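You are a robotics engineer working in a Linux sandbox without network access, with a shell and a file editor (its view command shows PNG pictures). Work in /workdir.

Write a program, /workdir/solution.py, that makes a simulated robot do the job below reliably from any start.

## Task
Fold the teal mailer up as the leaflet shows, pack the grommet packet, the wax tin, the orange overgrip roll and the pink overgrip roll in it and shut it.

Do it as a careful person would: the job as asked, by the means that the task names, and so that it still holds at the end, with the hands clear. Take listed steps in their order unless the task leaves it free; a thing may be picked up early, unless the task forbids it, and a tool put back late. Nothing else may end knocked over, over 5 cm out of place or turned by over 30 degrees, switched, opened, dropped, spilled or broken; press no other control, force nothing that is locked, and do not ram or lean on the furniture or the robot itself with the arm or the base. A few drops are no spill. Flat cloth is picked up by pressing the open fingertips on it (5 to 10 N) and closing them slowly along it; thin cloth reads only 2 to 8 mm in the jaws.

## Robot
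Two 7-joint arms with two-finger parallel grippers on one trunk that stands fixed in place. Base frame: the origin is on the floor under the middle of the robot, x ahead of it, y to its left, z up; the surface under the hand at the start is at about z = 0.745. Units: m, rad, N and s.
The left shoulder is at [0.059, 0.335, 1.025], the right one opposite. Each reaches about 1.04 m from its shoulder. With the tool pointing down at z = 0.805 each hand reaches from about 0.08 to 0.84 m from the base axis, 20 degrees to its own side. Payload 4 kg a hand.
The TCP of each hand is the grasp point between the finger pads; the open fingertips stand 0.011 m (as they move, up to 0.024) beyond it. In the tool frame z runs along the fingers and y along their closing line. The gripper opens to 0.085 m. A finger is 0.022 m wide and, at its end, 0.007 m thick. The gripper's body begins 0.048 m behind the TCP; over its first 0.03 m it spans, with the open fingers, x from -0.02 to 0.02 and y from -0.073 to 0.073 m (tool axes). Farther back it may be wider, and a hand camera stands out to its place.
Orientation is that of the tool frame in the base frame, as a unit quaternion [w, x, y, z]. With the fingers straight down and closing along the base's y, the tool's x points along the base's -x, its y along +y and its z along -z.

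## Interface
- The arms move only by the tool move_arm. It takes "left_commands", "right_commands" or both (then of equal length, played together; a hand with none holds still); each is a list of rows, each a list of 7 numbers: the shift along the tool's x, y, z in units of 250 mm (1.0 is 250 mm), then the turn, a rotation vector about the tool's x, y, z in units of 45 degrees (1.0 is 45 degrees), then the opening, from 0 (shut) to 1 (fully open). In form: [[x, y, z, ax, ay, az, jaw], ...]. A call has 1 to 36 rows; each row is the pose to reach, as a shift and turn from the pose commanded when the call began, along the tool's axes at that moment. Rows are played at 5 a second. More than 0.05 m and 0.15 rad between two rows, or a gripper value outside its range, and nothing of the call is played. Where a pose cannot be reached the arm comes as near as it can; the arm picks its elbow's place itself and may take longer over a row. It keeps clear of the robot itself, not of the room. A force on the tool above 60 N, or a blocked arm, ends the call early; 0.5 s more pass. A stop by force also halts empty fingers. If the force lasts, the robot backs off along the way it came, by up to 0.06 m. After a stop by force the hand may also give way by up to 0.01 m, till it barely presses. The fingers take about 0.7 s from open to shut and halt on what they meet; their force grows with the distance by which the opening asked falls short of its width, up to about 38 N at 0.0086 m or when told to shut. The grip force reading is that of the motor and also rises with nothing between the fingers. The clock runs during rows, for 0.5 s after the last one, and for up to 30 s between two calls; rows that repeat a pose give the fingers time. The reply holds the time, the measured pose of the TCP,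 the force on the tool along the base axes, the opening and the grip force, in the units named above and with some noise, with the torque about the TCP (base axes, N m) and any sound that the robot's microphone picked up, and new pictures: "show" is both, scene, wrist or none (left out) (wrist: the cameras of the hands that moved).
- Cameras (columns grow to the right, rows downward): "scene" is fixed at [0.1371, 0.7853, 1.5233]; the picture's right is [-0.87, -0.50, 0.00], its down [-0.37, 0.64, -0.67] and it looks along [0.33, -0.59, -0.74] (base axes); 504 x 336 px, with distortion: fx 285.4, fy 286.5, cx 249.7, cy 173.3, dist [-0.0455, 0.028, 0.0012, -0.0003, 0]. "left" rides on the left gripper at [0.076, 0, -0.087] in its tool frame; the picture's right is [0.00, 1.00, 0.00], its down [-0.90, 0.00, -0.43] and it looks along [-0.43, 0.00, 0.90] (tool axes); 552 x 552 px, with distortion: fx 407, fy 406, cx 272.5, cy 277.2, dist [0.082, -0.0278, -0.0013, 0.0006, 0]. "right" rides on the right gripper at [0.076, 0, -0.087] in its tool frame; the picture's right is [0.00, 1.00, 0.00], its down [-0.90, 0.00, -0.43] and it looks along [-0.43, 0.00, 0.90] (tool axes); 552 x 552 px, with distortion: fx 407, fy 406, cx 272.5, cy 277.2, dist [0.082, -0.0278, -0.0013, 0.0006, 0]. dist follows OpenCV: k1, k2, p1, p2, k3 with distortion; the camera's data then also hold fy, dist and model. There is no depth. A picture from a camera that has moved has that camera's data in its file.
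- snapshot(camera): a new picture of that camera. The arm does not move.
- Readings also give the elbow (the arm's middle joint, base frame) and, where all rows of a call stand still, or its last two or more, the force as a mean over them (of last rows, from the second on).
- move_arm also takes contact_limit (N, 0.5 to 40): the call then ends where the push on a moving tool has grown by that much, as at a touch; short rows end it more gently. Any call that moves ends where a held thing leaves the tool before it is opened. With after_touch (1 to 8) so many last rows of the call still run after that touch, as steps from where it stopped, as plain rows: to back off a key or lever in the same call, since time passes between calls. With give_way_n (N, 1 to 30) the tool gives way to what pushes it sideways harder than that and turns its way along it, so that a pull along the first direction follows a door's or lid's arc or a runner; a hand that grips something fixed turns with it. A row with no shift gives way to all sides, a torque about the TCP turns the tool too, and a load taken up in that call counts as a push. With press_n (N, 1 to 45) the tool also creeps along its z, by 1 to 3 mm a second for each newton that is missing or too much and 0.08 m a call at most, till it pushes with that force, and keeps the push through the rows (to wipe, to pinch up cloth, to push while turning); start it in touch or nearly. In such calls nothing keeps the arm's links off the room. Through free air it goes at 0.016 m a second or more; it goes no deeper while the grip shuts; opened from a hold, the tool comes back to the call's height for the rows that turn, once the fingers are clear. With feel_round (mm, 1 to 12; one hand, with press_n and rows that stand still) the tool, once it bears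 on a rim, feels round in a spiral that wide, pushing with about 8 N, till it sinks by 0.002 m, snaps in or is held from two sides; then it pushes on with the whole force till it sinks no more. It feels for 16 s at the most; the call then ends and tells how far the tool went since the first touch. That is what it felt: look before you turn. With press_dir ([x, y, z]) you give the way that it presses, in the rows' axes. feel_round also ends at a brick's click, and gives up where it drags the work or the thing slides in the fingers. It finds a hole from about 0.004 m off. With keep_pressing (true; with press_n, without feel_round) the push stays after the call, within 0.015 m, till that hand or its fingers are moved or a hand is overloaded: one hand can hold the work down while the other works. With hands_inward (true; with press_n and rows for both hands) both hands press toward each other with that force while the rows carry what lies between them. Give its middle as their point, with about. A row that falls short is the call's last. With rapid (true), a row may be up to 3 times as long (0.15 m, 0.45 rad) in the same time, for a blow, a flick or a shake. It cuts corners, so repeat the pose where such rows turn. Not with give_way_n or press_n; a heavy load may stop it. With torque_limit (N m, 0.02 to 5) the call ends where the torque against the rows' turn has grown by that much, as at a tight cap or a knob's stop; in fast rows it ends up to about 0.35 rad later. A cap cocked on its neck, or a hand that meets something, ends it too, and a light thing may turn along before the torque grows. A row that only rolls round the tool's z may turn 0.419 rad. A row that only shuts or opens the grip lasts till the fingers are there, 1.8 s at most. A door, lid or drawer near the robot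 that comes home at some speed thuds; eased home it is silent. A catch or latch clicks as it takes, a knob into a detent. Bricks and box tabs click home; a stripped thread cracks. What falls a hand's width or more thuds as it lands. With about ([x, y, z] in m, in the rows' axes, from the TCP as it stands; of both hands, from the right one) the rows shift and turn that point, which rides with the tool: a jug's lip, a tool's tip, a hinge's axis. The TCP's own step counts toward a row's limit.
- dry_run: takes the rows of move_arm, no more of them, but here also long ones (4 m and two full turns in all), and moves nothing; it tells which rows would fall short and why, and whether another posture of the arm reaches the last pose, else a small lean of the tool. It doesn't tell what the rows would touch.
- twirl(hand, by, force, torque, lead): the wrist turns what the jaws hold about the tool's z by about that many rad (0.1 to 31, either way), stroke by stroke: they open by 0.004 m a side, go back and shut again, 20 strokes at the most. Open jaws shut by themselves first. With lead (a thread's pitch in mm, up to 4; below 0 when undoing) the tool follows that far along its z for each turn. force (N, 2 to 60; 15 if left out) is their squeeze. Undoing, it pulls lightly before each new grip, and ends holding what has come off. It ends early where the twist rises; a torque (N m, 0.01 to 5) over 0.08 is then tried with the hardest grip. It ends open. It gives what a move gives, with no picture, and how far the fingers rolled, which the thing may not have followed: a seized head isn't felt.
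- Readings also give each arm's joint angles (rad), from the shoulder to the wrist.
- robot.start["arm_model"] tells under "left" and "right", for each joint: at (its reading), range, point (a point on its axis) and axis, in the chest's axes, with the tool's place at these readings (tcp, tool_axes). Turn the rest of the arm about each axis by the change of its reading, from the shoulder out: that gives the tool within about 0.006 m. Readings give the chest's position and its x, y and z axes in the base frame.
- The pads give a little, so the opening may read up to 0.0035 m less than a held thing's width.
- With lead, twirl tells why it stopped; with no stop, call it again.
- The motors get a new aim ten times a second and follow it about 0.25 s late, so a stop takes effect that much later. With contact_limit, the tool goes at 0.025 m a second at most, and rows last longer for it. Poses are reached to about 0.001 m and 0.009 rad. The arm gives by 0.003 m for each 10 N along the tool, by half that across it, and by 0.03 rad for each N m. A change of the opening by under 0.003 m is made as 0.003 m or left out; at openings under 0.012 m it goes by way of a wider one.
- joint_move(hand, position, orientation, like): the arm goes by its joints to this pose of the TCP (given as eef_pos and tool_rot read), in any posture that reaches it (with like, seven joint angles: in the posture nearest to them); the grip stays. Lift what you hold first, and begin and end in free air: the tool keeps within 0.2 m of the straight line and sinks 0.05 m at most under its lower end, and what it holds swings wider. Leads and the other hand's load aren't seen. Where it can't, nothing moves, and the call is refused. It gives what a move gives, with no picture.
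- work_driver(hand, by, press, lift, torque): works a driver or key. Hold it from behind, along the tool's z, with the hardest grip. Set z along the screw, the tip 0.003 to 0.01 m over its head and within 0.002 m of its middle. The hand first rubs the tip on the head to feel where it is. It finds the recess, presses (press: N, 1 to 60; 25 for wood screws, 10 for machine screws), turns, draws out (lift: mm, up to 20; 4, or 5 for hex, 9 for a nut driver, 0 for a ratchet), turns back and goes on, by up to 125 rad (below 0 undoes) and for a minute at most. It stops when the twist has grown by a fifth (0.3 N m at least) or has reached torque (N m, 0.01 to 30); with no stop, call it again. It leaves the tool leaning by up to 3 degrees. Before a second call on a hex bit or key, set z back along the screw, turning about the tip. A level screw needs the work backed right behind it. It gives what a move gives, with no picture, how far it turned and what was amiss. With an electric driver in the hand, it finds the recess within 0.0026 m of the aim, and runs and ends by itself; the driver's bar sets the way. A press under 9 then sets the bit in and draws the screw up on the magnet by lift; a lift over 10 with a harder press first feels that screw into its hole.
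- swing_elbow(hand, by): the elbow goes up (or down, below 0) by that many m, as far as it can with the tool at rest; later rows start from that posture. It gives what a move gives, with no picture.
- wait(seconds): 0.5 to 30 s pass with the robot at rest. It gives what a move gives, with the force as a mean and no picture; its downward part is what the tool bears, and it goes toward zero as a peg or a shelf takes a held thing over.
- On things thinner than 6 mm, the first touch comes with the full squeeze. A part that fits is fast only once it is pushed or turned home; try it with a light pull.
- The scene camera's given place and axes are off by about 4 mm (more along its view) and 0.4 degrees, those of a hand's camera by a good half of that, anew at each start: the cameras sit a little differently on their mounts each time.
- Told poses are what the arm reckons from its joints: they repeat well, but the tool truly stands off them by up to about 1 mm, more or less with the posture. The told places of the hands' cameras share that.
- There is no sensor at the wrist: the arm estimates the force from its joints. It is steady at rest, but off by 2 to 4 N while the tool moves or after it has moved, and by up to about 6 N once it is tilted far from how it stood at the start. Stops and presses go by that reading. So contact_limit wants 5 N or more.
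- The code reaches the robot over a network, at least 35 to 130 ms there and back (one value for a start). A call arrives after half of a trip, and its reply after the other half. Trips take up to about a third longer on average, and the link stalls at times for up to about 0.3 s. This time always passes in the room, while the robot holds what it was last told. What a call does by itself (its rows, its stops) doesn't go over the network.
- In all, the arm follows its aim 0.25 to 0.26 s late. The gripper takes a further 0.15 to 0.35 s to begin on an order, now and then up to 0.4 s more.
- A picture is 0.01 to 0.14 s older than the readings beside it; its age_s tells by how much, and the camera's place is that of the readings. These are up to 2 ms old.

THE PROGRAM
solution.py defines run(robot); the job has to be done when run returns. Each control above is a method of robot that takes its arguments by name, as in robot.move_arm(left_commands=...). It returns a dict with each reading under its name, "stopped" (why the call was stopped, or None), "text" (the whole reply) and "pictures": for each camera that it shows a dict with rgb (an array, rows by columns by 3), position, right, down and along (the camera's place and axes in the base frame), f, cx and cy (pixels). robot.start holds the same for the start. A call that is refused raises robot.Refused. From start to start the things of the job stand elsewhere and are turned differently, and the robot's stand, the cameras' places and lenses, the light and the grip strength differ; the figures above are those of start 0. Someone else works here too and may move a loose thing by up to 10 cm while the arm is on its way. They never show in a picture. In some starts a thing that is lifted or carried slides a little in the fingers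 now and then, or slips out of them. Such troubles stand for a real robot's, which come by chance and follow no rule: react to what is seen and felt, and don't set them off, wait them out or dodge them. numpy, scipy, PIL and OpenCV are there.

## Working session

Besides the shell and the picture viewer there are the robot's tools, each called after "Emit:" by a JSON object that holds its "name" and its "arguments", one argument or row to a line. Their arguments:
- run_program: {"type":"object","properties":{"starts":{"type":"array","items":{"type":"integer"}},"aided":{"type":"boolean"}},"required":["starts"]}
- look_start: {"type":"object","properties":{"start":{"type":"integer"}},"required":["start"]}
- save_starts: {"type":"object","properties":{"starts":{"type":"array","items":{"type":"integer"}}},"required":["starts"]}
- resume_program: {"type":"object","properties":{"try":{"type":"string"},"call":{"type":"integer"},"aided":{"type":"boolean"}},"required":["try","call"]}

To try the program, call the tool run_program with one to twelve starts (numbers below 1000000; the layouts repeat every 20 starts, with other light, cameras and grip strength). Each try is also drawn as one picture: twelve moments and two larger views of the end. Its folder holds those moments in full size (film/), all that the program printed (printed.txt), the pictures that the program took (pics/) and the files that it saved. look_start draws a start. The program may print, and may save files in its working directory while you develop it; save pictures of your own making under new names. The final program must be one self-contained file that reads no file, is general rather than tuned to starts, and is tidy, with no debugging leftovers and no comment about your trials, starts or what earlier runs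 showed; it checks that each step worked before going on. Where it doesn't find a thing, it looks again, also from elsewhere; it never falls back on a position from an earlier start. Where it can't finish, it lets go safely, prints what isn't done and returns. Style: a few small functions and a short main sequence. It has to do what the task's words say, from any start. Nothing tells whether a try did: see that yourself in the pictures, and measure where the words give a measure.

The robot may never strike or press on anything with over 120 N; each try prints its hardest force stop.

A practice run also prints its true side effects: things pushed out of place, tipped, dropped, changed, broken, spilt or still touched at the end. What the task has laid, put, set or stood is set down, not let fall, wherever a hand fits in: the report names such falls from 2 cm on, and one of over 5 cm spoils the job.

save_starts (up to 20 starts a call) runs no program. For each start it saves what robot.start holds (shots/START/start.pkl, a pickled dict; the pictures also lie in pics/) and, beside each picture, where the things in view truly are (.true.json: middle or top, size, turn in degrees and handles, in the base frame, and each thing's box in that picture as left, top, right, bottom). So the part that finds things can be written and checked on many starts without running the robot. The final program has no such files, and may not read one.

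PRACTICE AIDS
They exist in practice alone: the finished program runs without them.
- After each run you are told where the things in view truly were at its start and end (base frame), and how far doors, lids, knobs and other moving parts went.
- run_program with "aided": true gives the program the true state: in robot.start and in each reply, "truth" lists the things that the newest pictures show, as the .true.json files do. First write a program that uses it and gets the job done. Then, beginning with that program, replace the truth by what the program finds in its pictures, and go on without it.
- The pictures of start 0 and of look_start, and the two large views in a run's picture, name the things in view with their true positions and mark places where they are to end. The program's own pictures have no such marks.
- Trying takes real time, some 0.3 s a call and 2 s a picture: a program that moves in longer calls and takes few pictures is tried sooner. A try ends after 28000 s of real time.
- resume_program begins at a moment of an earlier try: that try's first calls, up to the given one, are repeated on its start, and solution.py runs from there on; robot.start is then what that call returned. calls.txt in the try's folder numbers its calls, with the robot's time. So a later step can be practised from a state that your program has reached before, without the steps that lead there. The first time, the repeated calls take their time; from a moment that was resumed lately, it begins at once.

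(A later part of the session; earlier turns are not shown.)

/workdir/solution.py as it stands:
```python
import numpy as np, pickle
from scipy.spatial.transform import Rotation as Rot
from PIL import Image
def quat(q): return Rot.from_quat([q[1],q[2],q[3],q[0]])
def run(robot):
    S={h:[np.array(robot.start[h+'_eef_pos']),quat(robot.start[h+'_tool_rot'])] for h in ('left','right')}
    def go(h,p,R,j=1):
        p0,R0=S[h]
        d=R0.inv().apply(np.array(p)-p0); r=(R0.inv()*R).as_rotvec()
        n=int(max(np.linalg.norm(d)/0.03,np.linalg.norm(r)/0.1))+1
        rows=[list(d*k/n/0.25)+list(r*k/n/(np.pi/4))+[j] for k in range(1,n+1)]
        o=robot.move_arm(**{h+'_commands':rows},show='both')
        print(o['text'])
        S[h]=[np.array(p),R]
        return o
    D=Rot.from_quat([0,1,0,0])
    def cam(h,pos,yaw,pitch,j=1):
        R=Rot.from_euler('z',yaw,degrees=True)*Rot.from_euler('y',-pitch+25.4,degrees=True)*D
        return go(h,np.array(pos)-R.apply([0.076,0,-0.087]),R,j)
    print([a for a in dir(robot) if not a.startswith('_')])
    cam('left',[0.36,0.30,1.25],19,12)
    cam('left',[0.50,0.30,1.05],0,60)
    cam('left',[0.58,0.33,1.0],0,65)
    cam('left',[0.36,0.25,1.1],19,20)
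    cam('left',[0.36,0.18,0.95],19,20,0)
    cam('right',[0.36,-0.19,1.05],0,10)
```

Emit:
{"name": "run_program", "arguments": {
  "starts": [0],
  "aided": true
}}

```text
start 0: the program ran to its end; ended at 12 s after 6 calls; force stops 0; side effects: none; picture: runs/002_start0/film.png
truly, at the start (base frame, m): teal mailer middle [0.356, 0.292, 0.746], turned -71.0 degrees; grommet packet middle [0.403, -0.127, 0.765], turned -50.0 degrees; teal mailer inside top [0.36, 0.293, 0.748], turned -71.0 degrees; wax tin middle [0.453, -0.195, 0.764], turned -54.0 degrees; orange overgrip roll middle [0.322, -0.187, 0.767], turned -54.0 degrees; pink overgrip roll middle [0.372, -0.254, 0.767], turned -34.0 degrees; order board middle [0.389, -0.19, 0.749], turned -54.0 degrees; teal mailer right outer wall middle [0.4, 0.164, 0.746], turned to 0.0 degrees (shut 90.0, open 0.0); teal mailer right wall top middle [0.411, 0.131, 0.746], turned to 0.0 degrees (shut 90.0, open 0.0); teal mailer right back ear middle [0.49, 0.2, 0.746], turned to 0.0 degrees (shut 90.0, open 0.0); teal mailer right inner wall middle [0.422, 0.098, 0.746], turned to 0.0 degrees (shut 90.0, open 0.0); teal mailer right front ear middle [0.307, 0.137, 0.746], turned to -0.0 degrees (shut 90.0, open 0.0); teal mailer back wall middle [0.449, 0.323, 0.746], turned to -0.0 degrees (shut 90.0, open 0.0); teal mailer right lid wing middle [0.579, 0.246, 0.746], turned to 0.0 degrees (shut 90.0, open 0.0); teal mailer front wall middle [0.264, 0.26, 0.746], turned to 0.0 degrees (shut 90.0, open 0.0); teal mailer lid middle [0.54, 0.355, 0.746], turned to 0.0 degrees (shut 90.0, open 0.0)
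truly, at the end (base frame, m): teal mailer middle [0.356, 0.292, 0.746], turned -71.0 degrees; grommet packet middle [0.403, -0.127, 0.765], turned -50.0 degrees; teal mailer inside top [0.36, 0.293, 0.748], turned -71.0 degrees; wax tin middle [0.453, -0.195, 0.764], turned -54.0 degrees; orange overgrip roll middle [0.322, -0.187, 0.767], turned -54.0 degrees; pink overgrip roll middle [0.372, -0.254, 0.767], turned -34.0 degrees; teal mailer right outer wall middle [0.4, 0.164, 0.746], turned to 0.0 degrees (shut 90.0, open 0.0); teal mailer right back ear middle [0.49, 0.2, 0.746], turned to 0.0 degrees (shut 90.0, open 0.0); teal mailer right wall top middle [0.411, 0.131, 0.746], turned to 0.0 degrees (shut 90.0, open 0.0); teal mailer right inner wall middle [0.422, 0.098, 0.746], turned to 0.0 degrees (shut 90.0, open 0.0); teal mailer back wall middle [0.449, 0.323, 0.746], turned to -0.0 degrees (shut 90.0, open 0.0); teal mailer right front ear middle [0.307, 0.137, 0.746], turned to -0.0 degrees (shut 90.0, open 0.0); teal mailer right lid wing middle [0.579, 0.246, 0.746], turned to 0.0 degrees (shut 90.0, open 0.0); order board middle [0.389, -0.19, 0.749], turned -54.0 degrees; teal mailer front wall middle [0.264, 0.26, 0.746], turned to 0.0 degrees (shut 90.0, open 0.0); teal mailer lid middle [0.54, 0.355, 0.746], turned to 0.0 degrees (shut 90.0, open 0.0)
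truly, parts that move: teal mailer right outer wall turns from 90 (shut) to 0 (open) degrees: 0 at the start, 0 to 0 on the way, 0 at the end; teal mailer right wall top turns from 90 (shut) to 0 (open) degrees: 0 at the start, 0 to 0 on the way, 0 at the end; teal mailer right back ear turns from 90 (shut) to 0 (open) degrees: 0 at the start, 0 to 0 on the way, 0 at the end; teal mailer right inner wall turns from 90 (shut) to 0 (open) degrees: 0 at the start, 0 to 0 on the way, 0 at the end; teal mailer right front ear turns from 90 (shut) to 0 (open) degrees: -0 at the start, -0 to -0 on the way, -0 at the end; teal mailer back wall turns from 90 (shut) to 0 (open) degrees: -0 at the start, -0 to -0 on the way, -0 at the end; teal mailer right lid wing turns from 90 (shut) to 0 (open) degrees: 0 at the start, 0 to 0 on the way, 0 at the end; teal mailer front wall turns from 90 (shut) to 0 (open) degrees: 0 at the start, 0 to 0 on the way, 0 at the end
a turn about the tool's z of: [0.873, -6.283]
chest position: [0.0001, -0.0, 1.0249]
chest axes: [[1.0, 0.0, 0.0], [0.0, 1.0, 0.0], [0.0, 0.0, 1.0]]
time: 8.3
left_eef_pos: [0.4236, 0.2725, 1.0068]
left_tool_rot: [-0.044, -0.165, 0.985, -0.007]
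left_ft_force: [0.1, 2.2, -1.7]
left_torque: [-0.2, 0.11, -0.11]
left_grip_width: 0.0853
left_grip_force: 0.1
left_joint angles: [-0.253, 0.281, -0.482, 1.7, 0.086, 1.269, 2.562]
left_elbow: [0.1691, 0.364, 1.4301]
right_eef_pos: [0.5223, -0.1508, 1.0211]
right_tool_rot: [0.001, 0.001, 1.0, 0.0]
right_ft_force: [0.5, 0.6, -0.5]
right_torque: [-0.02, -0.01, -0.02]
right_grip_width: 0.0853
right_grip_force: 0.0
right_joint angles: [-0.007, 0.546, -0.648, 1.314, 0.325, 1.384, 2.513]
right_elbow: [0.2749, -0.338, 1.3861]
left joints allow a turn about the tool's z of: [0.524, -5.934]
chest position: [0.0001, -0.0, 1.0249]
chest axes: [[1.0, 0.0, 0.0], [0.0, 1.0, 0.0], [0.0, 0.0, 1.0]]
time: 10.1
left_eef_pos: [0.4233, 0.2019, 0.8568]
left_tool_rot: [-0.049, -0.166, 0.985, -0.006]
left_ft_force: [0.5, -0.9, -0.4]
left_torque: [0.03, 0.15, -0.06]
left_grip_width: 0.0
left_grip_force: 30.4
left_joint angles: [-0.023, 0.539, -0.447, 1.897, 0.22, 0.843, 2.276]
left_elbow: [0.273, 0.341, 1.387]
right_eef_pos: [0.5223, -0.1508, 1.0211]
right_tool_rot: [0.001, 0.0, 1.0, 0.0]
right_ft_force: [0.3, 0.6, -0.9]
right_torque: [-0.02, 0.11, -0.11]
right_grip_width: 0.0853
right_grip_force: 0.0
right_joint angles: [-0.007, 0.546, -0.646, 1.314, 0.325, 1.384, 2.513]
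right_elbow: [0.2749, -0.338, 1.3861]
left joints allow a turn about the tool's z of: [1.745, -6.283]
chest position: [0.0001, -0.0, 1.0249]
chest axes: [[1.0, 0.0, 0.0], [0.0, 1.0, 0.0], [0.0, 0.0, 1.0]]
time: 11.6
left_eef_pos: [0.4234, 0.2018, 0.8566]
left_tool_rot: [-0.048, -0.167, 0.985, -0.006]
left_ft_force: [0.7, -1.1, -0.6]
left_torque: [0.15, 0.28, -0.04]
left_grip_width: 0.0
left_grip_force: 29.6
left_joint angles: [-0.024, 0.538, -0.449, 1.899, 0.22, 0.84, 2.276]
left_elbow: [0.273, 0.341, 1.387]
right_eef_pos: [0.4101, -0.1909, 0.9455]
right_tool_rot: [-0.131, 0.0, 0.991, 0.001]
right_ft_force: [0.3, 0.5, 0.4]
right_torque: [0.02, 0.05, -0.03]
right_grip_width: 0.0853
right_grip_force: 0.1
right_joint angles: [-0.136, 0.545, -0.682, 1.639, 0.211, 1.307, 2.55]
right_elbow: [0.272, -0.3659, 1.387]
right joints allow a turn about the tool's z of: [6.283, -1.396]
chest position: [0.0001, -0.0, 1.0249]
chest axes: [[1.0, 0.0, 0.0], [0.0, 1.0, 0.0], [0.0, 0.0, 1.0]]
```

```bash
cd /workdir; ls -R runs/002_start0; cat runs/002_start0/calls.txt | cut -c1-300; head -5 runs/002_start0/printed.txt
```

```text
runs/002_start0:
calls.txt
film
film.png
pics
printed.txt
solution.py

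runs/002_start0/film:
00_0s.png
01_2s.png
02_2s.png
03_4s.png
04_6s.png
05_6s.png
06_8s.png
07_8s.png
08_10s.png
09_12s.png
10_12s.png
11_12s.png

runs/002_start0/pics:
000_left.json
000_left.png
000_right.json
000_right.png
000_scene.json
000_scene.png
001_left.json
001_left.png
001_scene.json
001_scene.png
002_left.json
002_left.png
002_scene.json
002_scene.png
003_left.json
003_left.png
003_scene.json
003_scene.png
004_left.json
004_left.png
004_scene.json
004_scene.png
005_left.json
005_left.png
005_scene.json
005_scene.png
006_right.json
006_right.png
006_scene.json
006_scene.png
1 1.8 s move_arm
2 4.2 s move_arm
3 5.7 s move_arm
4 8.3 s move_arm
5 10.1 s move_arm
6 11.6 s move_arm
['Refused', 'start']
time: 1.8
left_eef_pos: [0.4108, 0.3178, 1.1482]
left_tool_rot: [-0.114, -0.164, 0.98, -0.019]
left_ft_force: [0.8, -1.2, -2.6]
```

View /workdir/runs/002_start0/film.png

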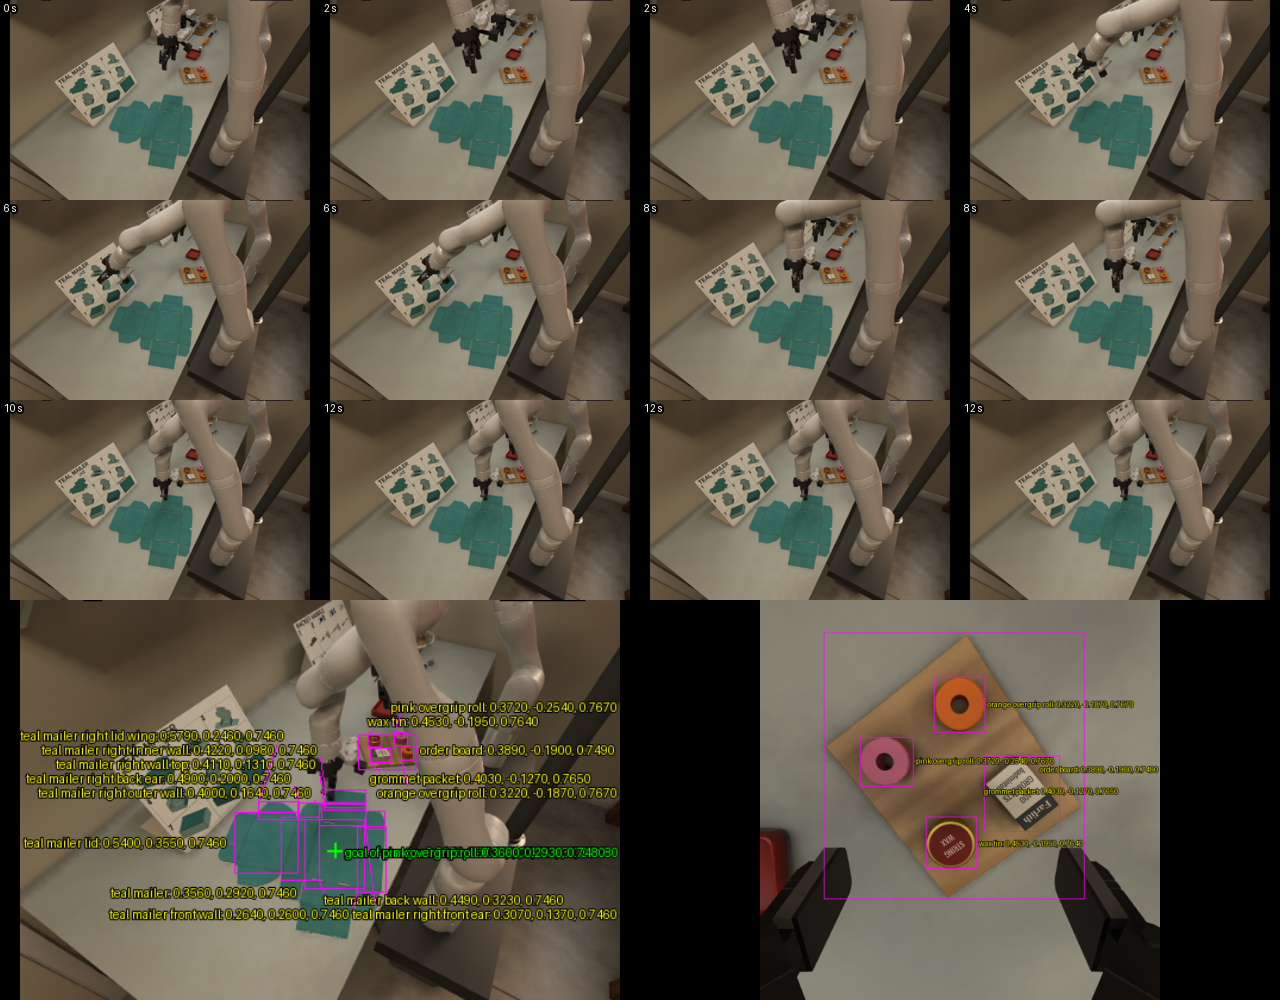

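```bash
cd /workdir; python3 -c "
from PIL import Image
p='runs/002_start0/pics/'
im=Image.new('RGB',(1104,1104))
for i,n in enumerate(['001','002','004','005']): im.paste(Image.open(p+n+'_left.png').rotate(180),((i%2)*552,(i//2)*552))
im.save('v/a.png')
Image.open(p+'003_left.png').rotate(180).resize((1104,1104),Image.LANCZOS).save('v/b.png')
"
```

```text
(no output)
```

View /workdir/v/a.png

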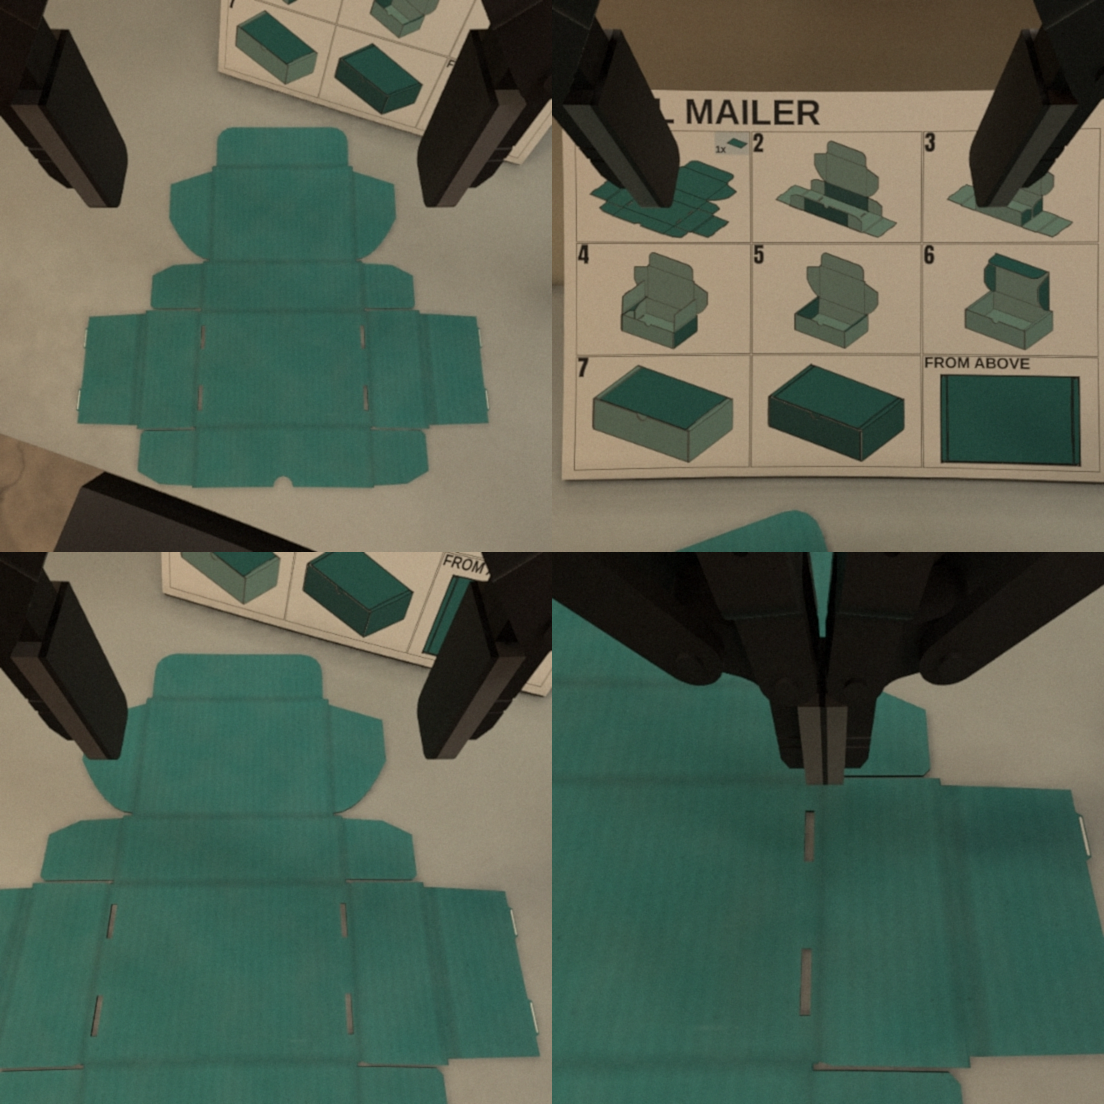

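View /workdir/v/b.png

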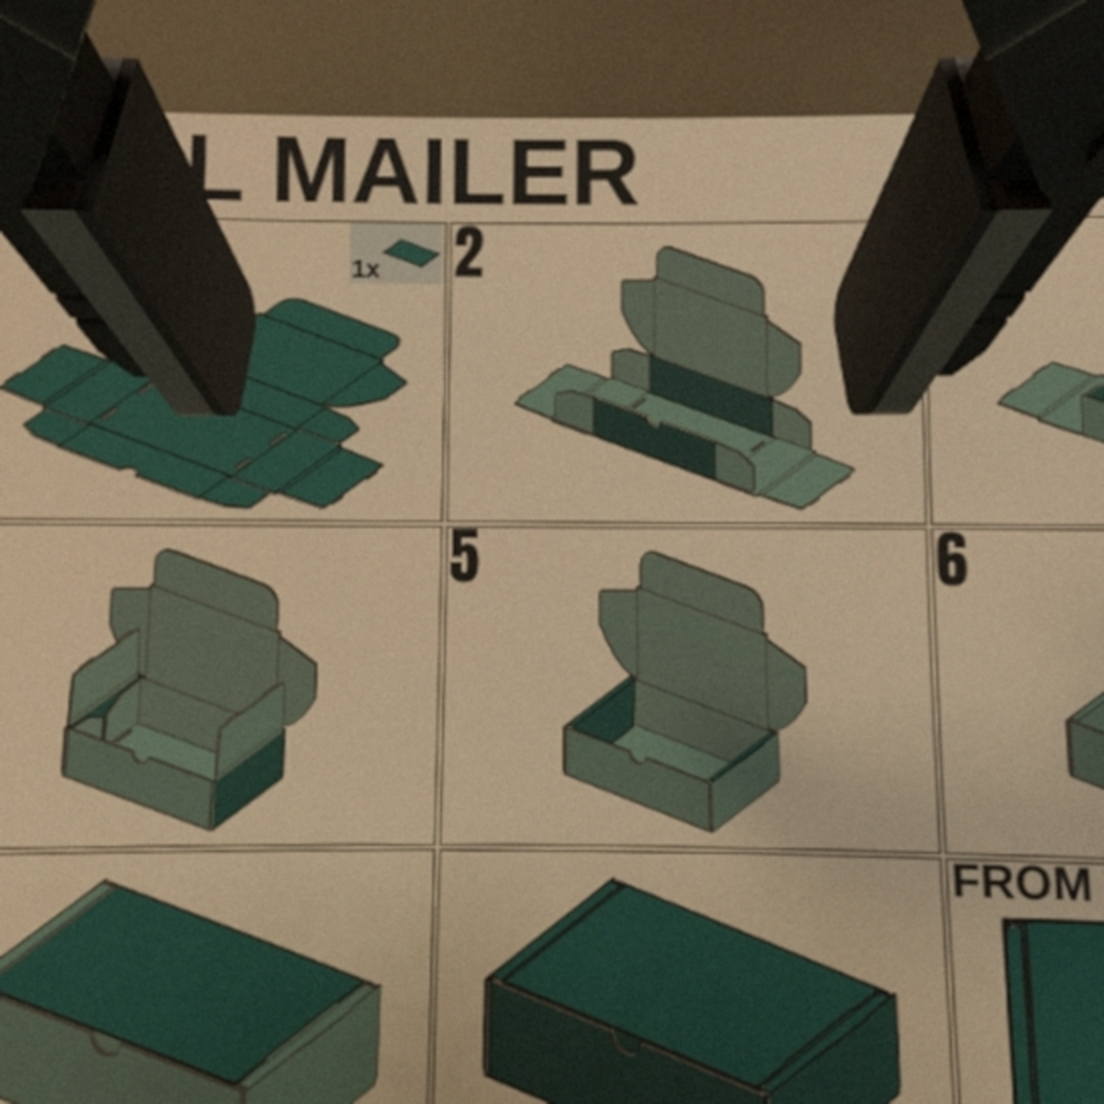

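```bash
cd /workdir
cat > lib.py <<'E'
import numpy as np, pickle, time
from scipy.spatial.transform import Rotation as Rot
from PIL import Image
TABLE=0.745
def quat(q): return Rot.from_quat([q[1],q[2],q[3],q[0]])
def unit(v): v=np.array(v,float); return v/np.linalg.norm(v)
def aim(z,x):
    z=unit(z); x=np.array(x,float); x=unit(x-z*(x@z)); return Rot.from_matrix(np.c_[x,np.cross(z,x),z])
def ext(jaw): return 0.011+np.sqrt(0.05715**2-(jaw*0.0425-0.0049)**2)-0.0439+0.0009*jaw
def sd(a): return np.sin(np.radians(a))
def cd(a): return np.cos(np.radians(a))
SH={'outer wall':'O','wall top':'T','inner wall':'I','back ear':'be','front ear':'fe','lid wing':'W','back wall':'B','front wall':'F','tuck flap':'K','lid':'L'}
class Rig:
    def __init__(s,robot):
        s.robot=robot; s.last=robot.start; s.cmd={}; s.n=0; s.log=open('log.txt','w'); s.T={}
        for h in('left','right'):
            s.sync(h); 
        s.jaw={h:min(1,s.last[h+'_grip_width']/0.085) for h in('left','right')}
        s.o=np.array([0,0,TABLE]); s.R=Rot.identity(); s.truth()
    def say(s,*a): print(*a,file=s.log,flush=True)
    def sync(s,h): s.cmd[h]=(np.array(s.last[h+'_eef_pos']),quat(s.last[h+'_tool_rot']))
    def truth(s):
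        t=s.last.get('truth')
        if not t: return
        if isinstance(t,dict): t=t['things']
        out=[]
        for x in t:
            s.T[x['name']]=x
            if 'now' in x:
                n=x['name'].replace('teal mailer ','')
                side=n[0] if n.startswith(('left','right')) else ''
                out.append(side+SH[n.replace('left ','').replace('right ','')]+'=%d'%round(x['now']))
        m=s.T.get('teal mailer')
        s.say('   TRUE',m and (m['centre'],m['yaw'],m['tilt']),' '.join(sorted(set(out))))
    def frame_truth(s):
        m=s.T['teal mailer']; s.o=np.array([*m['centre'][:2],TABLE]); s.R=Rot.from_euler('z',m['yaw'],degrees=True)
    def world(s,tip,R,jaw):
        Rw=s.R*R; return (s.o+s.R.apply(np.array(tip)/1000)-Rw.apply([0,0,ext(jaw)]),Rw,jaw)
    def tip(s,h,cmd=False):
        p,R=s.cmd[h] if cmd else (np.array(s.last[h+'_eef_pos']),quat(s.last[h+'_tool_rot']))
        return s.R.inv().apply(p+R.apply([0,0,ext(s.jaw[h])])-s.o)*1000
    def rot(s,h): return s.R.inv()*s.cmd[h][1]
    def force(s,h): return s.R.inv().apply(s.last[h+'_ft_force'])
    def move(s,left=None,right=None,step=30,turn=7,show='none',tag='',**kw):
        """waypoints (tip mm, R, jaw) in box frame; equal counts for both hands"""
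        W={h:w for h,w in(('left',left),('right',right)) if w}
        cur={h:(s.tip(h,True),s.rot(h),s.jaw[h]) for h in W}; rows={h:[] for h in W}
        for i in range(len(next(iter(W.values())))):
            n=1
            for h in W:
                a,b=cur[h],W[h][i]
                n=max(n,int(np.ceil(np.linalg.norm(np.array(b[0])-a[0])/step-1e-6)),int(np.ceil(np.degrees((a[1].inv()*b[1]).magnitude())/turn-1e-6)))
            for h in W:
                a,b=cur[h],W[h][i]; r=(a[1].inv()*b[1]).as_rotvec()
                for k in range(1,n+1):
                    t=k/n; rows[h].append(s.world(a[0]+(np.array(b[0])-a[0])*t,a[1]*Rot.from_rotvec(r*t),a[2]+(b[2]-a[2])*t))
                cur[h]=(np.array(b[0],float),b[1],b[2])
        N=len(next(iter(rows.values())))
        for i in range(0,N,36):
            args={}
            for h in W:
                p0,R0=s.cmd[h]
                args[h+'_commands']=[[*map(float,R0.inv().apply(p-p0)/0.25),*map(float,(R0.inv()*R).as_rotvec()/(np.pi/4)),float(j)] for p,R,j in rows[h][i:i+36]]
            s.last=s.robot.move_arm(**args,show=show if i+36>=N else 'none',**kw); s.n+=1
            for h in W:
                p,R,j=rows[h][i:i+36][-1]; s.cmd[h]=(p,R); s.jaw[h]=j
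            want={h:s.tip(h,True) for h in W}; err={h:np.degrees((s.cmd[h][1].inv()*quat(s.last[h+'_tool_rot'])).magnitude()) for h in W}
            if s.last['stopped'] or 'press_n' in kw:
                for h in W: s.sync(h)
            extra=[l for l in s.last['text'].split('\n') if not l.startswith(('left_','right_','chest','time','left joints','right joints','truth'))]
            s.say('#%d'%s.n,tag,*['%s%s d%s a%.1f F%s'%(h[0].upper(),s.tip(h).round(1),(s.tip(h)-want[h]).round(1),err[h],s.force(h).round(0)) for h in W],*[e[:200] for e in extra])
            if s.last['stopped']: break
        if show!='none': s.truth()
        return s.last
    def look(s,cam='scene'):
        o=s.robot.snapshot(camera=cam); s.n+=1; k=s.last; s.last=o; s.say('#%d snap'%s.n,cam); s.truth(); s.last=k; return o
E
cat > exp.py <<'E'
def run(robot):
    r=Rig(robot); r.frame_truth()
    r.say(robot.start['truth'][:2])
    Rr=aim([-0.3,0,-1],[1,0,0])   # right hand holds
    Rl=aim([0,0,-1],[0,-1,0])
    r.move(right=[([-30,0,60],Rr,0)],left=[([-246,0,60],Rl,0)],tag='over',show='both')
    r.move(right=[([-30,0,8],Rr,0)],left=[([-250,0,8],Rl,0)],tag='near')
    r.move(left=[([-250,0,-5],Rl,0)],step=1,contact_limit=5,tag='touch table')
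    z0=r.tip('left')[2]
    r.move(left=[([-250,0,z0+1.5],Rl,0)]*3,tag='up')
    r.move(right=[([-30,0,5],Rr,0)]*6,press_n=15,keep_pressing=True,tag='hold')
    r.move(left=[([-250,0,z0+0.7],Rl,0)]*3,tag='up')
    r.move(left=[([-230,0,z0+0.7],Rl,0)],step=1,contact_limit=6,tag='touch edge',show='both')
    x0=r.tip('left')[0]; L=-x0-7-173
    for a in (5,10,20,30,45):
        r.move(left=[([-173-7-(L-1)*cd(a),0,z0+0.7+(L-1)*sd(a)],Rl,0)],step=3,tag='arc %d'%a,show='both')
    r.move(left=[([-260,0,50],Rl,0)],step=5,tag='away',show='both')
    r.move(left=[([-260,0,100],Rl,0)],step=20,tag='away',show='both')
E
cat > mk.sh <<'E'
cat lib.py exp.py > solution.py; python3 -m py_compile solution.py
E
sh mk.sh
```

```text
(no output)
```

Emit:
{"name": "run_program", "arguments": {
  "starts": [10],
  "aided": true
}}

```text
start 10: the program ran to its end; ended at 28 s after 14 calls; force stops 0; side effects: ml box is still touched; picture: runs/003_start10/film.png
truly, at the start (base frame, m): teal mailer middle [0.416, 0.162, 0.746], turned -86.0 degrees; grommet packet middle [0.487, -0.274, 0.765], turned -113.0 degrees; teal mailer inside top [0.42, 0.162, 0.748], turned -86.0 degrees; wax tin middle [0.449, -0.349, 0.764], turned -117.0 degrees; orange overgrip roll middle [0.397, -0.229, 0.767], turned -117.0 degrees; pink overgrip roll middle [0.36, -0.304, 0.767], turned -97.0 degrees; teal mailer right back ear middle [0.52, 0.038, 0.746], turned to 0.0 degrees (shut 90.0, open 0.0); teal mailer back wall middle [0.514, 0.168, 0.746], turned to -0.0 degrees (shut 90.0, open 0.0); teal mailer right lid wing middle [0.619, 0.058, 0.746], turned to 0.0 degrees (shut 90.0, open 0.0); order board middle [0.425, -0.29, 0.749], turned -117.0 degrees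; teal mailer lid middle [0.61, 0.174, 0.746], turned to 0.0 degrees (shut 90.0, open 0.0); teal mailer right outer wall middle [0.424, 0.027, 0.746], turned to 0.0 degrees (shut 90.0, open 0.0); teal mailer right wall top middle [0.426, -0.008, 0.746], turned to 0.0 degrees (shut 90.0, open 0.0); red scrap tray middle [0.541, -0.525, 0.759], turned -90.0 degrees; teal mailer right inner wall middle [0.428, -0.042, 0.746], turned to 0.0 degrees (shut 90.0, open 0.0); teal mailer tuck flap middle [0.702, 0.179, 0.746], turned to -0.0 degrees (shut 90.0, open 0.0)
truly, at the end (base frame, m): teal mailer middle [0.416, 0.163, 0.746], turned -87.0 degrees; grommet packet middle [0.487, -0.274, 0.765], turned -113.0 degrees; teal mailer inside top [0.42, 0.163, 0.748], turned -87.0 degrees; wax tin middle [0.449, -0.349, 0.764], turned -117.0 degrees; orange overgrip roll middle [0.397, -0.229, 0.767], turned -117.0 degrees; pink overgrip roll middle [0.36, -0.304, 0.767], turned -97.0 degrees; teal mailer back wall middle [0.514, 0.169, 0.746], turned to 0.0 degrees (shut 90.0, open 0.0); teal mailer front wall middle [0.319, 0.157, 0.747], turned to 0.0 degrees (shut 90.0, open 0.0); teal mailer left outer wall middle [0.408, 0.298, 0.746], turned to 0.0 degrees (shut 90.0, open 0.0); teal mailer left inner wall middle [0.404, 0.367, 0.751], turned to 3.0 degrees (shut 90.0, open 0.0); teal mailer left back ear middle [0.505, 0.299, 0.747], turned to 0.0 degrees (shut 90.0, open 0.0); teal mailer left front ear middle [0.312, 0.287, 0.747], turned to 0.0 degrees (shut 90.0, open 0.0); teal mailer left wall top middle [0.406, 0.333, 0.747], turned to 5.1 degrees (shut 90.0, open 0.0); teal mailer right outer wall middle [0.425, 0.028, 0.746], turned to 0.0 degrees (shut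 90.0, open 0.0); teal mailer right front ear middle [0.328, 0.028, 0.747], turned to 0.0 degrees (shut 90.0, open 0.0); teal mailer right wall top middle [0.427, -0.007, 0.747], turned to -0.0 degrees (shut 90.0, open 0.0)
truly, parts that move: teal mailer right back ear turns from 90 (shut) to 0 (open) degrees: 0 at the start, 0 to 0 on the way, 0 at the end; teal mailer back wall turns from 90 (shut) to 0 (open) degrees: -0 at the start, -0 to -0 on the way, 0 at the end; teal mailer right lid wing turns from 90 (shut) to 0 (open) degrees: 0 at the start, 0 to 0 on the way, 0 at the end; teal mailer lid turns from 90 (shut) to 0 (open) degrees: 0 at the start, 0 to 0 on the way, 0 at the end; teal mailer right outer wall turns from 90 (shut) to 0 (open) degrees: 0 at the start, 0 to 0 on the way, 0 at the end; teal mailer right wall top turns from 90 (shut) to 0 (open) degrees: 0 at the start, 0 to 0 on the way, -0 at the end; teal mailer right inner wall turns from 90 (shut) to 0 (open) degrees: 0 at the start, 0 to 0 on the way, 0 at the end; teal mailer tuck flap turns from 90 (shut) to 0 (open) degrees: -0 at the start, -0 to -0 on the way, -0 at the end
```

```bash
cd /workdir; d=$(ls -d runs/* | tail -1); ls $d; cat $d/log.txt | cut -c1-400
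```

```text
calls.txt
film
film.png
log.txt
pics
printed.txt
solution.py
   TRUE ([0.416, 0.162, 0.746], -86.0, 0) B=0 K=0 L=0 rI=0 rO=0 rT=0 rW=0 rbe=0
[{'name': 'teal mailer', 'centre': [0.416, 0.162, 0.746], 'size': [0.206, 0.133, 0.003], 'yaw': -86.0, 'tilt': 0, 'foot_top_z': [0.745, 0.748]}, {'name': 'grommet packet', 'centre': [0.487, -0.274, 0.765], 'size': [0.04, 0.06, 0.022], 'yaw': -113.0, 'tilt': 0, 'foot_top_z': [0.754, 0.776]}]
#1 over L[-245.5   -0.3   59.9] d[ 0.5 -0.3 -0.1] a0.3 F[-0.  1.  2.] R[-29.8  -0.1  60. ] d[ 0.2 -0.1 -0. ] a0.2 F[ 1. -2. -1.]
   TRUE ([0.416, 0.162, 0.746], -86.0, 0) B=0 F=0 lI=0 lO=0 lT=0 lbe=0 lfe=0 rO=0 rT=0 rfe=0
#2 near L[-249.3   -0.4    8.3] d[ 0.7 -0.4  0.3] a0.2 F[ 0. -0.  1.] R[-30.   -0.1   8. ] d[ 0.  -0.1 -0. ] a0.1 F[ 1. -0. -0.]
#3 touch table L[-2.496e+02  1.000e-01 -0.000e+00] d[0.4 0.1 5. ] a0.2 F[0. 1. 3.] stopped in row 11 (left hand): the force on the tool changed by as much as was asked; the commanded pose now lies on the row's line, as far along as the tool got
#4 up L[-2.497e+02  1.000e-01  1.200e+00] d[ 0.3  0.1 -0.3] a0.4 F[0. 1. 1.]
#5 hold R[-32.5   0.9   5.5] d[-2.5  0.9  0.5] a0.3 F[ 6. -2. 14.]
#6 up L[-2.495e+02 -2.000e-01  1.300e+00] d[ 0.5 -0.2  0.6] a0.4 F[0. 1. 1.]
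#7 touch edge L[-241.2   -0.     1. ] d[-11.2  -0.    0.3] a0.4 F[-1.  1.  1.] stopped in row 14 (left hand): the force on the tool changed by as much as was asked; the commanded pose now lies on the row's line, as far along as the tool got
   TRUE ([0.416, 0.163, 0.746], -87.0, 0) B=0 F=0 lI=0 lO=0 lT=0 lbe=0 lfe=0 rO=0 rT=0 rfe=0
#8 arc 5 L[-2.406e+02 -2.000e-01  5.900e+00] d[-0.5 -0.2 -0. ] a0.2 F[-5.  3.  0.]
   TRUE ([0.416, 0.163, 0.746], -87.0, 0) B=0 F=0 lI=1 lO=1 lT=1 lbe=0 lfe=0 rO=0 rT=0 rfe=0
#9 arc 10 L[-2.403e+02 -1.000e-01  1.090e+01] d[-1.  -0.1 -0.3] a0.2 F[-4.  3. -1.]
   TRUE ([0.416, 0.163, 0.746], -87.0, 0) B=0 F=0 lI=2 lO=2 lT=2 lbe=0 lfe=0 rO=0 rT=0 rfe=0
#10 arc 20 L[-238.4   -0.3   21.3] d[-1.7 -0.3 -0. ] a0.1 F[-5.  2. -0.]
   TRUE ([0.416, 0.163, 0.746], -87.0, 0) B=0 F=0 lI=5 lO=4 lT=5 lbe=0 lfe=0 rO=0 rT=0 rfe=0
#11 arc 30 L[-2.348e+02 -2.000e-01  3.060e+01] d[-2.7 -0.2 -0.2] a0.1 F[-7.  1.  1.]
   TRUE ([0.416, 0.163, 0.746], -87.0, 0) B=0 F=0 lI=10 lO=4 lT=10 lbe=0 lfe=0 rO=0 rT=0 rfe=0
#12 arc 45 L[-225.4   -0.4   44.1] d[-2.8 -0.4  0.8] a0.1 F[-7. -0.  2.]
   TRUE ([0.416, 0.163, 0.746], -87.0, 0) B=0 F=0 lI=18 lO=1 lT=22 lbe=0 lfe=0 rO=0 rT=0 rfe=0
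#13 away L[-2.599e+02 -1.000e-01  4.950e+01] d[ 0.1 -0.1 -0.5] a0.4 F[1. 0. 0.]
   TRUE ([0.416, 0.163, 0.746], -87.0, 0) B=0 F=0 lI=3 lO=0 lT=5 lbe=0 lfe=0 rO=0 rT=0 rfe=0
#14 away L[-2.60e+02  1.00e-01  9.97e+01] d[-0.   0.1 -0.3] a0.3 F[-0.  2. -0.]
   TRUE ([0.416, 0.163, 0.746], -87.0, 0) B=0 F=0 lI=3 lO=0 lT=5 lbe=0 lfe=0 rO=0 rT=0 rfe=0
```

```bash
cd /workdir; sed -i 's/^TABLE=0.745/TABLE=0.745\nnp.set_printoptions(suppress=True)/' lib.py
cat > exp.py <<'E'
def run(robot):
    r=Rig(robot); r.frame_truth()
    Rl=aim([0.5,-0.3,-1],[-1,0,0])   # left hand holds
    Rr=aim([0,0,-1],[0,-1,0])
    X=40
    r.move(left=[([-50,30,60],Rl,0)],right=[([X,-150,60],Rr,0)],tag='over')
    r.move(left=[([-50,30,9],Rl,0)],right=[([X,-150,8],Rr,0)],tag='near')
    r.move(left=[([-50,30,7],Rl,0)]*6,press_n=20,keep_pressing=True,tag='hold')
    r.move(right=[([X,-146,0.8],Rr,0)]*3,tag='up')
    r.move(right=[([X,-135,0.8],Rr,0)],step=1,contact_limit=6,tag='touch edge',show='both')
    y0=r.tip('right')[1]; L=-y0-11-66.5
    arc=lambda a,L:([X,-66.5-11-L*cd(a),0.8+L*sd(a)],Rr,0)
    r.move(right=[arc(a,L-0.7) for a in range(0,21,3)],step=3,tag='arc 20',show='scene')
    r.move(right=[arc(a,L-0.7) for a in range(21,46,3)],step=3,tag='arc 45',show='scene')
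    r.move(right=[([X,-160,45],Rr,0)],step=5,tag='away',show='scene')
    r.move(right=[([X,-160,15],Rr,0)],step=10,tag='down')
    Rt=aim([0,0.6,-1],[0,-1,0])
    r.move(right=[([X,-160,9],Rt,0)],step=10,tag='tilt')
    for y,z in ((-110,12),(-90,35),(-76,45),(-60,48),(-45,45),(-35,35),(-25,25)):
        r.move(right=[([X,y,z],Rt,0)],step=6,tag='push',show='scene')
        if y>-100:
            r.move(right=[([X,-130,45],Rt,0)] if y<-70 else [([X,-70,55],Rt,0),([X,-130,45],Rt,0)],step=8,tag='away',show='scene')
    robot.wait(seconds=20); r.look()
    robot.wait(seconds=30); r.look()
E
sh mk.sh
```

```text
(no output)
```

Emit:
{"name": "run_program", "arguments": {
  "starts": [16],
  "aided": true
}}

```text
start 16: the program ran to its end; ended at 111 s after 27 calls; force stops 0; side effects: none; picture: runs/004_start16/film.png
truly, at the start (base frame, m): teal mailer middle [0.357, 0.196, 0.746], turned -90.0 degrees; grommet packet middle [0.316, -0.123, 0.765], turned -3.0 degrees; teal mailer inside top [0.361, 0.196, 0.748], turned -90.0 degrees; wax tin middle [0.4, -0.133, 0.764], turned -7.0 degrees; orange overgrip roll middle [0.305, -0.222, 0.767], turned -7.0 degrees; pink overgrip roll middle [0.388, -0.232, 0.767], turned 13.0 degrees; teal mailer lid middle [0.552, 0.197, 0.746], turned to 0.0 degrees (shut 90.0, open 0.0); teal mailer back wall middle [0.455, 0.196, 0.746], turned to -0.0 degrees (shut 90.0, open 0.0); teal mailer right lid wing middle [0.554, 0.081, 0.746], turned to 0.0 degrees (shut 90.0, open 0.0); teal mailer left lid wing middle [0.553, 0.312, 0.746], turned to 0.0 degrees (shut 90.0, open 0.0); teal mailer right back ear middle [0.454, 0.067, 0.746], turned to 0.0 degrees (shut 90.0, open 0.0); teal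 mailer tuck flap middle [0.644, 0.197, 0.746], turned to -0.0 degrees (shut 90.0, open 0.0); teal mailer left back ear middle [0.454, 0.326, 0.746], turned to 0.0 degrees (shut 90.0, open 0.0); order board middle [0.352, -0.175, 0.749], turned -7.0 degrees; mailer leaflet middle [0.794, 0.224, 0.878], turned -88.0 degrees; teal mailer right outer wall middle [0.358, 0.061, 0.746], turned to 0.0 degrees (shut 90.0, open 0.0)
truly, at the end (base frame, m): teal mailer middle [0.357, 0.196, 0.746], turned -90.0 degrees; grommet packet middle [0.316, -0.123, 0.765], turned -3.0 degrees; teal mailer inside top [0.361, 0.196, 0.748], turned -90.0 degrees; wax tin middle [0.4, -0.133, 0.764], turned -7.0 degrees; orange overgrip roll middle [0.305, -0.222, 0.767], turned -7.0 degrees; pink overgrip roll middle [0.388, -0.232, 0.767], turned 13.0 degrees; teal mailer back wall middle [0.455, 0.196, 0.746], turned to -0.0 degrees (shut 90.0, open 0.0); teal mailer left outer wall middle [0.357, 0.331, 0.746], turned to 0.0 degrees (shut 90.0, open 0.0); teal mailer left back ear middle [0.454, 0.326, 0.746], turned to 0.0 degrees (shut 90.0, open 0.0); teal mailer front wall middle [0.259, 0.196, 0.746], turned to 0.0 degrees (shut 90.0, open 0.0); teal mailer right front ear middle [0.261, 0.066, 0.746], turned to -0.0 degrees (shut 90.0, open 0.0); teal mailer left wall top middle [0.357, 0.366, 0.746], turned to 0.0 degrees (shut 90.0, open 0.0); teal mailer lid middle [0.552, 0.197, 0.746], turned to 0.0 degrees (shut 90.0, open 0.0); teal mailer left front ear middle [0.26, 0.326, 0.746], turned to -0.0 degrees (shut 90.0, open 0.0); teal mailer left inner wall middle [0.357, 0.4, 0.746], turned to 0.0 degrees (shut 90.0, open 0.0); teal mailer right outer wall middle [0.358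, 0.061, 0.746], turned to 0.0 degrees (shut 90.0, open 0.0)
truly, parts that move: teal mailer lid turns from 90 (shut) to 0 (open) degrees: 0 at the start, 0 to 0 on the way, 0 at the end; teal mailer back wall turns from 90 (shut) to 0 (open) degrees: -0 at the start, -0 to -0 on the way, -0 at the end; teal mailer right lid wing turns from 90 (shut) to 0 (open) degrees: 0 at the start, 0 to 0 on the way, 0 at the end; teal mailer left lid wing turns from 90 (shut) to 0 (open) degrees: 0 at the start, 0 to 0 on the way, 0 at the end; teal mailer right back ear turns from 90 (shut) to 0 (open) degrees: 0 at the start, 0 to 0 on the way, 0 at the end; teal mailer tuck flap turns from 90 (shut) to 0 (open) degrees: -0 at the start, -0 to -0 on the way, -0 at the end; teal mailer left back ear turns from 90 (shut) to 0 (open) degrees: 0 at the start, 0 to 0 on the way, 0 at the end; teal mailer right outer wall turns from 90 (shut) to 0 (open) degrees: 0 at the start, 0 to 0 on the way, 0 at the end
```

```bash
cd /workdir; d=$(ls -d runs/* | tail -1); cat $d/log.txt | cut -c1-300
```

```text
   TRUE ([0.357, 0.196, 0.746], -90.0, 0) B=0 K=0 L=0 lW=0 lbe=0 rO=0 rW=0 rbe=0
#1 over L[-43.2  43.5  86.7] d[ 6.8 13.5 26.7] a10.5 F[1. 2. 2.] R[  60.8 -137.7   75.7] d[20.8 12.3 15.7] a0.3 F[-0. -1. -1.] left hand out of reach, approached as far as the arm can: row 16 (row 16: joint 6, 7 at its end (1 is at the shoulder); short by 0.015 m and 0.087 rad)
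#2 near L[-42.5  42.3  79. ] d[ 7.5 12.3 70. ] a10.5 F[0. 1. 3.] R[  60.6 -136.8   49.8] d[20.6 13.2 41.8] a0.3 F[-0. -1. -0.] left hand out of reach, approached as far as the arm can: row 1 (row 1: joint 6, 7 at its end (1 is at the shoulder); short by 0.018 m and 0.0 rad)
#3 hold L[-32.6  37.1  54.3] d[17.4  7.1 47.3] a10.5 F[1. 1. 3.]
#4 up R[  60.9 -133.7   42.7] d[20.9 12.3 41.9] a0.2 F[ 1. -1. -1.]
#5 touch edge R[  61.1 -122.2   42.6] d[21.1 12.8 41.8] a0.2 F[ 1. -2. -1.]
   TRUE ([0.357, 0.196, 0.746], -90.0, 0) B=0 F=0 L=0 lO=0 lT=0 lbe=0 lfe=0 rO=0 rT=0 rfe=0
#6 arc 20 R[  60.7 -106.1   56.7] d[20.7 13.2 42.3] a0.3 F[ 1. -1. -0.]
   TRUE ([0.357, 0.196, 0.746], -90.0, 0) B=0 F=0 L=0 lO=0 lT=0 lbe=0 lfe=0 rO=0 rT=0 rfe=0
#7 arc 45 R[ 60.7 -95.8  73.7] d[20.7 12.8 41.8] a0.3 F[ 2. -1.  0.]
   TRUE ([0.357, 0.196, 0.746], -90.0, 0) B=0 F=0 L=0 lI=0 lO=0 lT=0 lbe=0 lfe=0 rO=0 rT=0 rfe=0
#8 away R[  60.6 -147.7   87.2] d[20.6 12.3 42.2] a0.3 F[ 2. -1. -1.]
   TRUE ([0.357, 0.196, 0.746], -90.0, 0) B=0 F=0 L=0 lI=0 lO=0 lT=0 lW=0 lbe=0 lfe=0 rfe=0
#9 down R[  60.8 -148.    56.6] d[20.8 12.  41.6] a0.3 F[ 1. -1. -1.]
#10 tilt R[  60.7 -147.8   50.2] d[20.7 12.2 41.2] a0.2 F[ 2. -3.  0.]
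#11 push R[ 60.3 -97.6  53.5] d[20.3 12.4 41.5] a0.2 F[ 1.  0. -2.]
   TRUE ([0.357, 0.196, 0.746], -90.0, 0) B=0 F=0 L=0 lO=0 lT=0 lbe=0 lfe=0 rO=0 rT=0 rfe=0
#12 push R[ 60.5 -77.4  76.7] d[20.5 12.6 41.7] a0.2 F[ 2. -1. -1.]
   TRUE ([0.357, 0.196, 0.746], -90.0, 0) B=0 F=0 L=0 lO=0 lT=0 lbe=0 lfe=0 rO=0 rT=0 rfe=0
#13 away R[  61.2 -117.3   86.9] d[21.2 12.7 41.9] a0.3 F[ 2. -0. -2.]
   TRUE ([0.357, 0.196, 0.746], -90.0, 0) B=0 F=0 L=0 lI=0 lO=0 lT=0 lbe=0 lfe=0 rO=0 rfe=0
#14 push R[ 60.8 -62.8  86.6] d[20.8 13.2 41.6] a0.2 F[ 2. -1. -1.]
   TRUE ([0.357, 0.196, 0.746], -90.0, 0) B=0 F=0 L=0 lO=0 lT=0 lbe=0 lfe=0 rO=0 rT=0 rfe=0
#15 away R[  60.5 -118.    86.8] d[20.5 12.  41.8] a0.3 F[ 1.  0. -1.]
   TRUE ([0.357, 0.196, 0.746], -90.0, 0) B=0 F=0 L=0 lI=0 lO=0 lT=0 lbe=0 lfe=0 rO=0 rfe=0
#16 push R[ 60.9 -47.2  89.3] d[20.9 12.8 41.3] a0.2 F[ 1.  0. -0.]
   TRUE ([0.357, 0.196, 0.746], -90.0, 0) B=0 F=0 L=0 lO=0 lT=0 lbe=0 lfe=0 rO=0 rT=0 rfe=0
#17 away R[  60.9 -117.7   86.4] d[20.9 12.3 41.4] a0.3 F[ 1.  0. -0.]
   TRUE ([0.357, 0.196, 0.746], -90.0, 0) B=0 F=0 L=0 lI=0 lO=0 lT=0 lbe=0 lfe=0 rO=0 rfe=0
#18 push R[ 60.7 -32.5  86.7] d[20.7 12.5 41.7] a0.2 F[ 2. -1. -0.]
   TRUE ([0.357, 0.196, 0.746], -90.0, 0) B=0 F=0 L=0 lO=0 lT=0 lbe=0 lfe=0 rO=0 rT=0 rfe=0
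#19 away R[  61.  -117.7   86.3] d[21.  12.3 41.3] a0.3 F[ 2.  0. -1.]
   TRUE ([0.357, 0.196, 0.746], -90.0, 0) B=0 F=0 L=0 lI=0 lO=0 lT=0 lbe=0 lfe=0 rO=0 rfe=0
#20 push R[ 60.8 -22.4  76.7] d[20.8 12.6 41.7] a0.2 F[ 0. -1.  0.]
   TRUE ([0.357, 0.196, 0.746], -90.0, 0) B=0 F=0 L=0 lO=0 lT=0 lbe=0 lfe=0 rO=0 rT=0 rfe=0
#21 away R[  60.8 -117.6   86.5] d[20.8 12.4 41.5] a0.3 F[ 2. -2. -1.]
   TRUE ([0.357, 0.196, 0.746], -90.0, 0) B=0 F=0 L=0 lI=0 lO=0 lT=0 lbe=0 lfe=0 rO=0 rfe=0
#22 push R[ 61.2 -13.   65.9] d[21.2 12.  40.9] a0.2 F[ 1. -0. -2.]
   TRUE ([0.357, 0.196, 0.746], -90.0, 0) B=0 F=0 lO=0 lT=0 lbe=0 rI=0 rO=0 rT=0 rbe=0 rfe=0
#23 away R[  60.4 -117.8   87. ] d[20.4 12.2 42. ] a0.3 F[ 2.  1. -1.]
   TRUE ([0.357, 0.196, 0.746], -90.0, 0) B=0 F=0 L=0 lI=0 lO=0 lT=0 lbe=0 lfe=0 rO=0 rfe=0
#24 snap scene
   TRUE ([0.357, 0.196, 0.746], -90.0, 0) B=0 F=0 L=0 lI=0 lO=0 lT=0 lbe=0 lfe=0 rO=0 rfe=0
#25 snap scene
   TRUE ([0.357, 0.196, 0.746], -90.0, 0) B=0 F=0 L=0 lI=0 lO=0 lT=0 lbe=0 lfe=0 rO=0 rfe=0
```

```bash
cd /workdir; python3 - <<'E'
s=open('lib.py').read()
s=s.replace("            if s.last['stopped']: break\n","            if 'out of reach' in s.last['text']: raise Stop()\n            if s.last['stopped']: break\n")
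s=s.replace("class Rig:","class Stop(Exception): pass\ndef run(robot):\n    try: main(robot)\n    except Stop: print('STOP')\nclass Rig:")
s=s.replace("out.append(side+SH","if abs(x['now'])>0.5: out.append(side+SH")
s=s.replace("*[e[:200] for e in extra]","*[e.replace('the force on the tool changed by as much as was asked; the commanded pose now lies on the row\\'s line, as far along as the tool got','touch')[:200] for e in extra]")
open('lib.py','w').write(s)
s=open('exp.py').read()
s=s.replace('def run(','def main(').replace("Rl=aim([0.5,-0.3,-1],[-1,0,0])","Rl=aim([0.15,-0.2,-1],[1,-1,0])").replace("X=40","X=60").replace("[-50,30","[-60,40")
open('exp.py','w').write(s)
E
sh mk.sh
```

```text
(no output)
```

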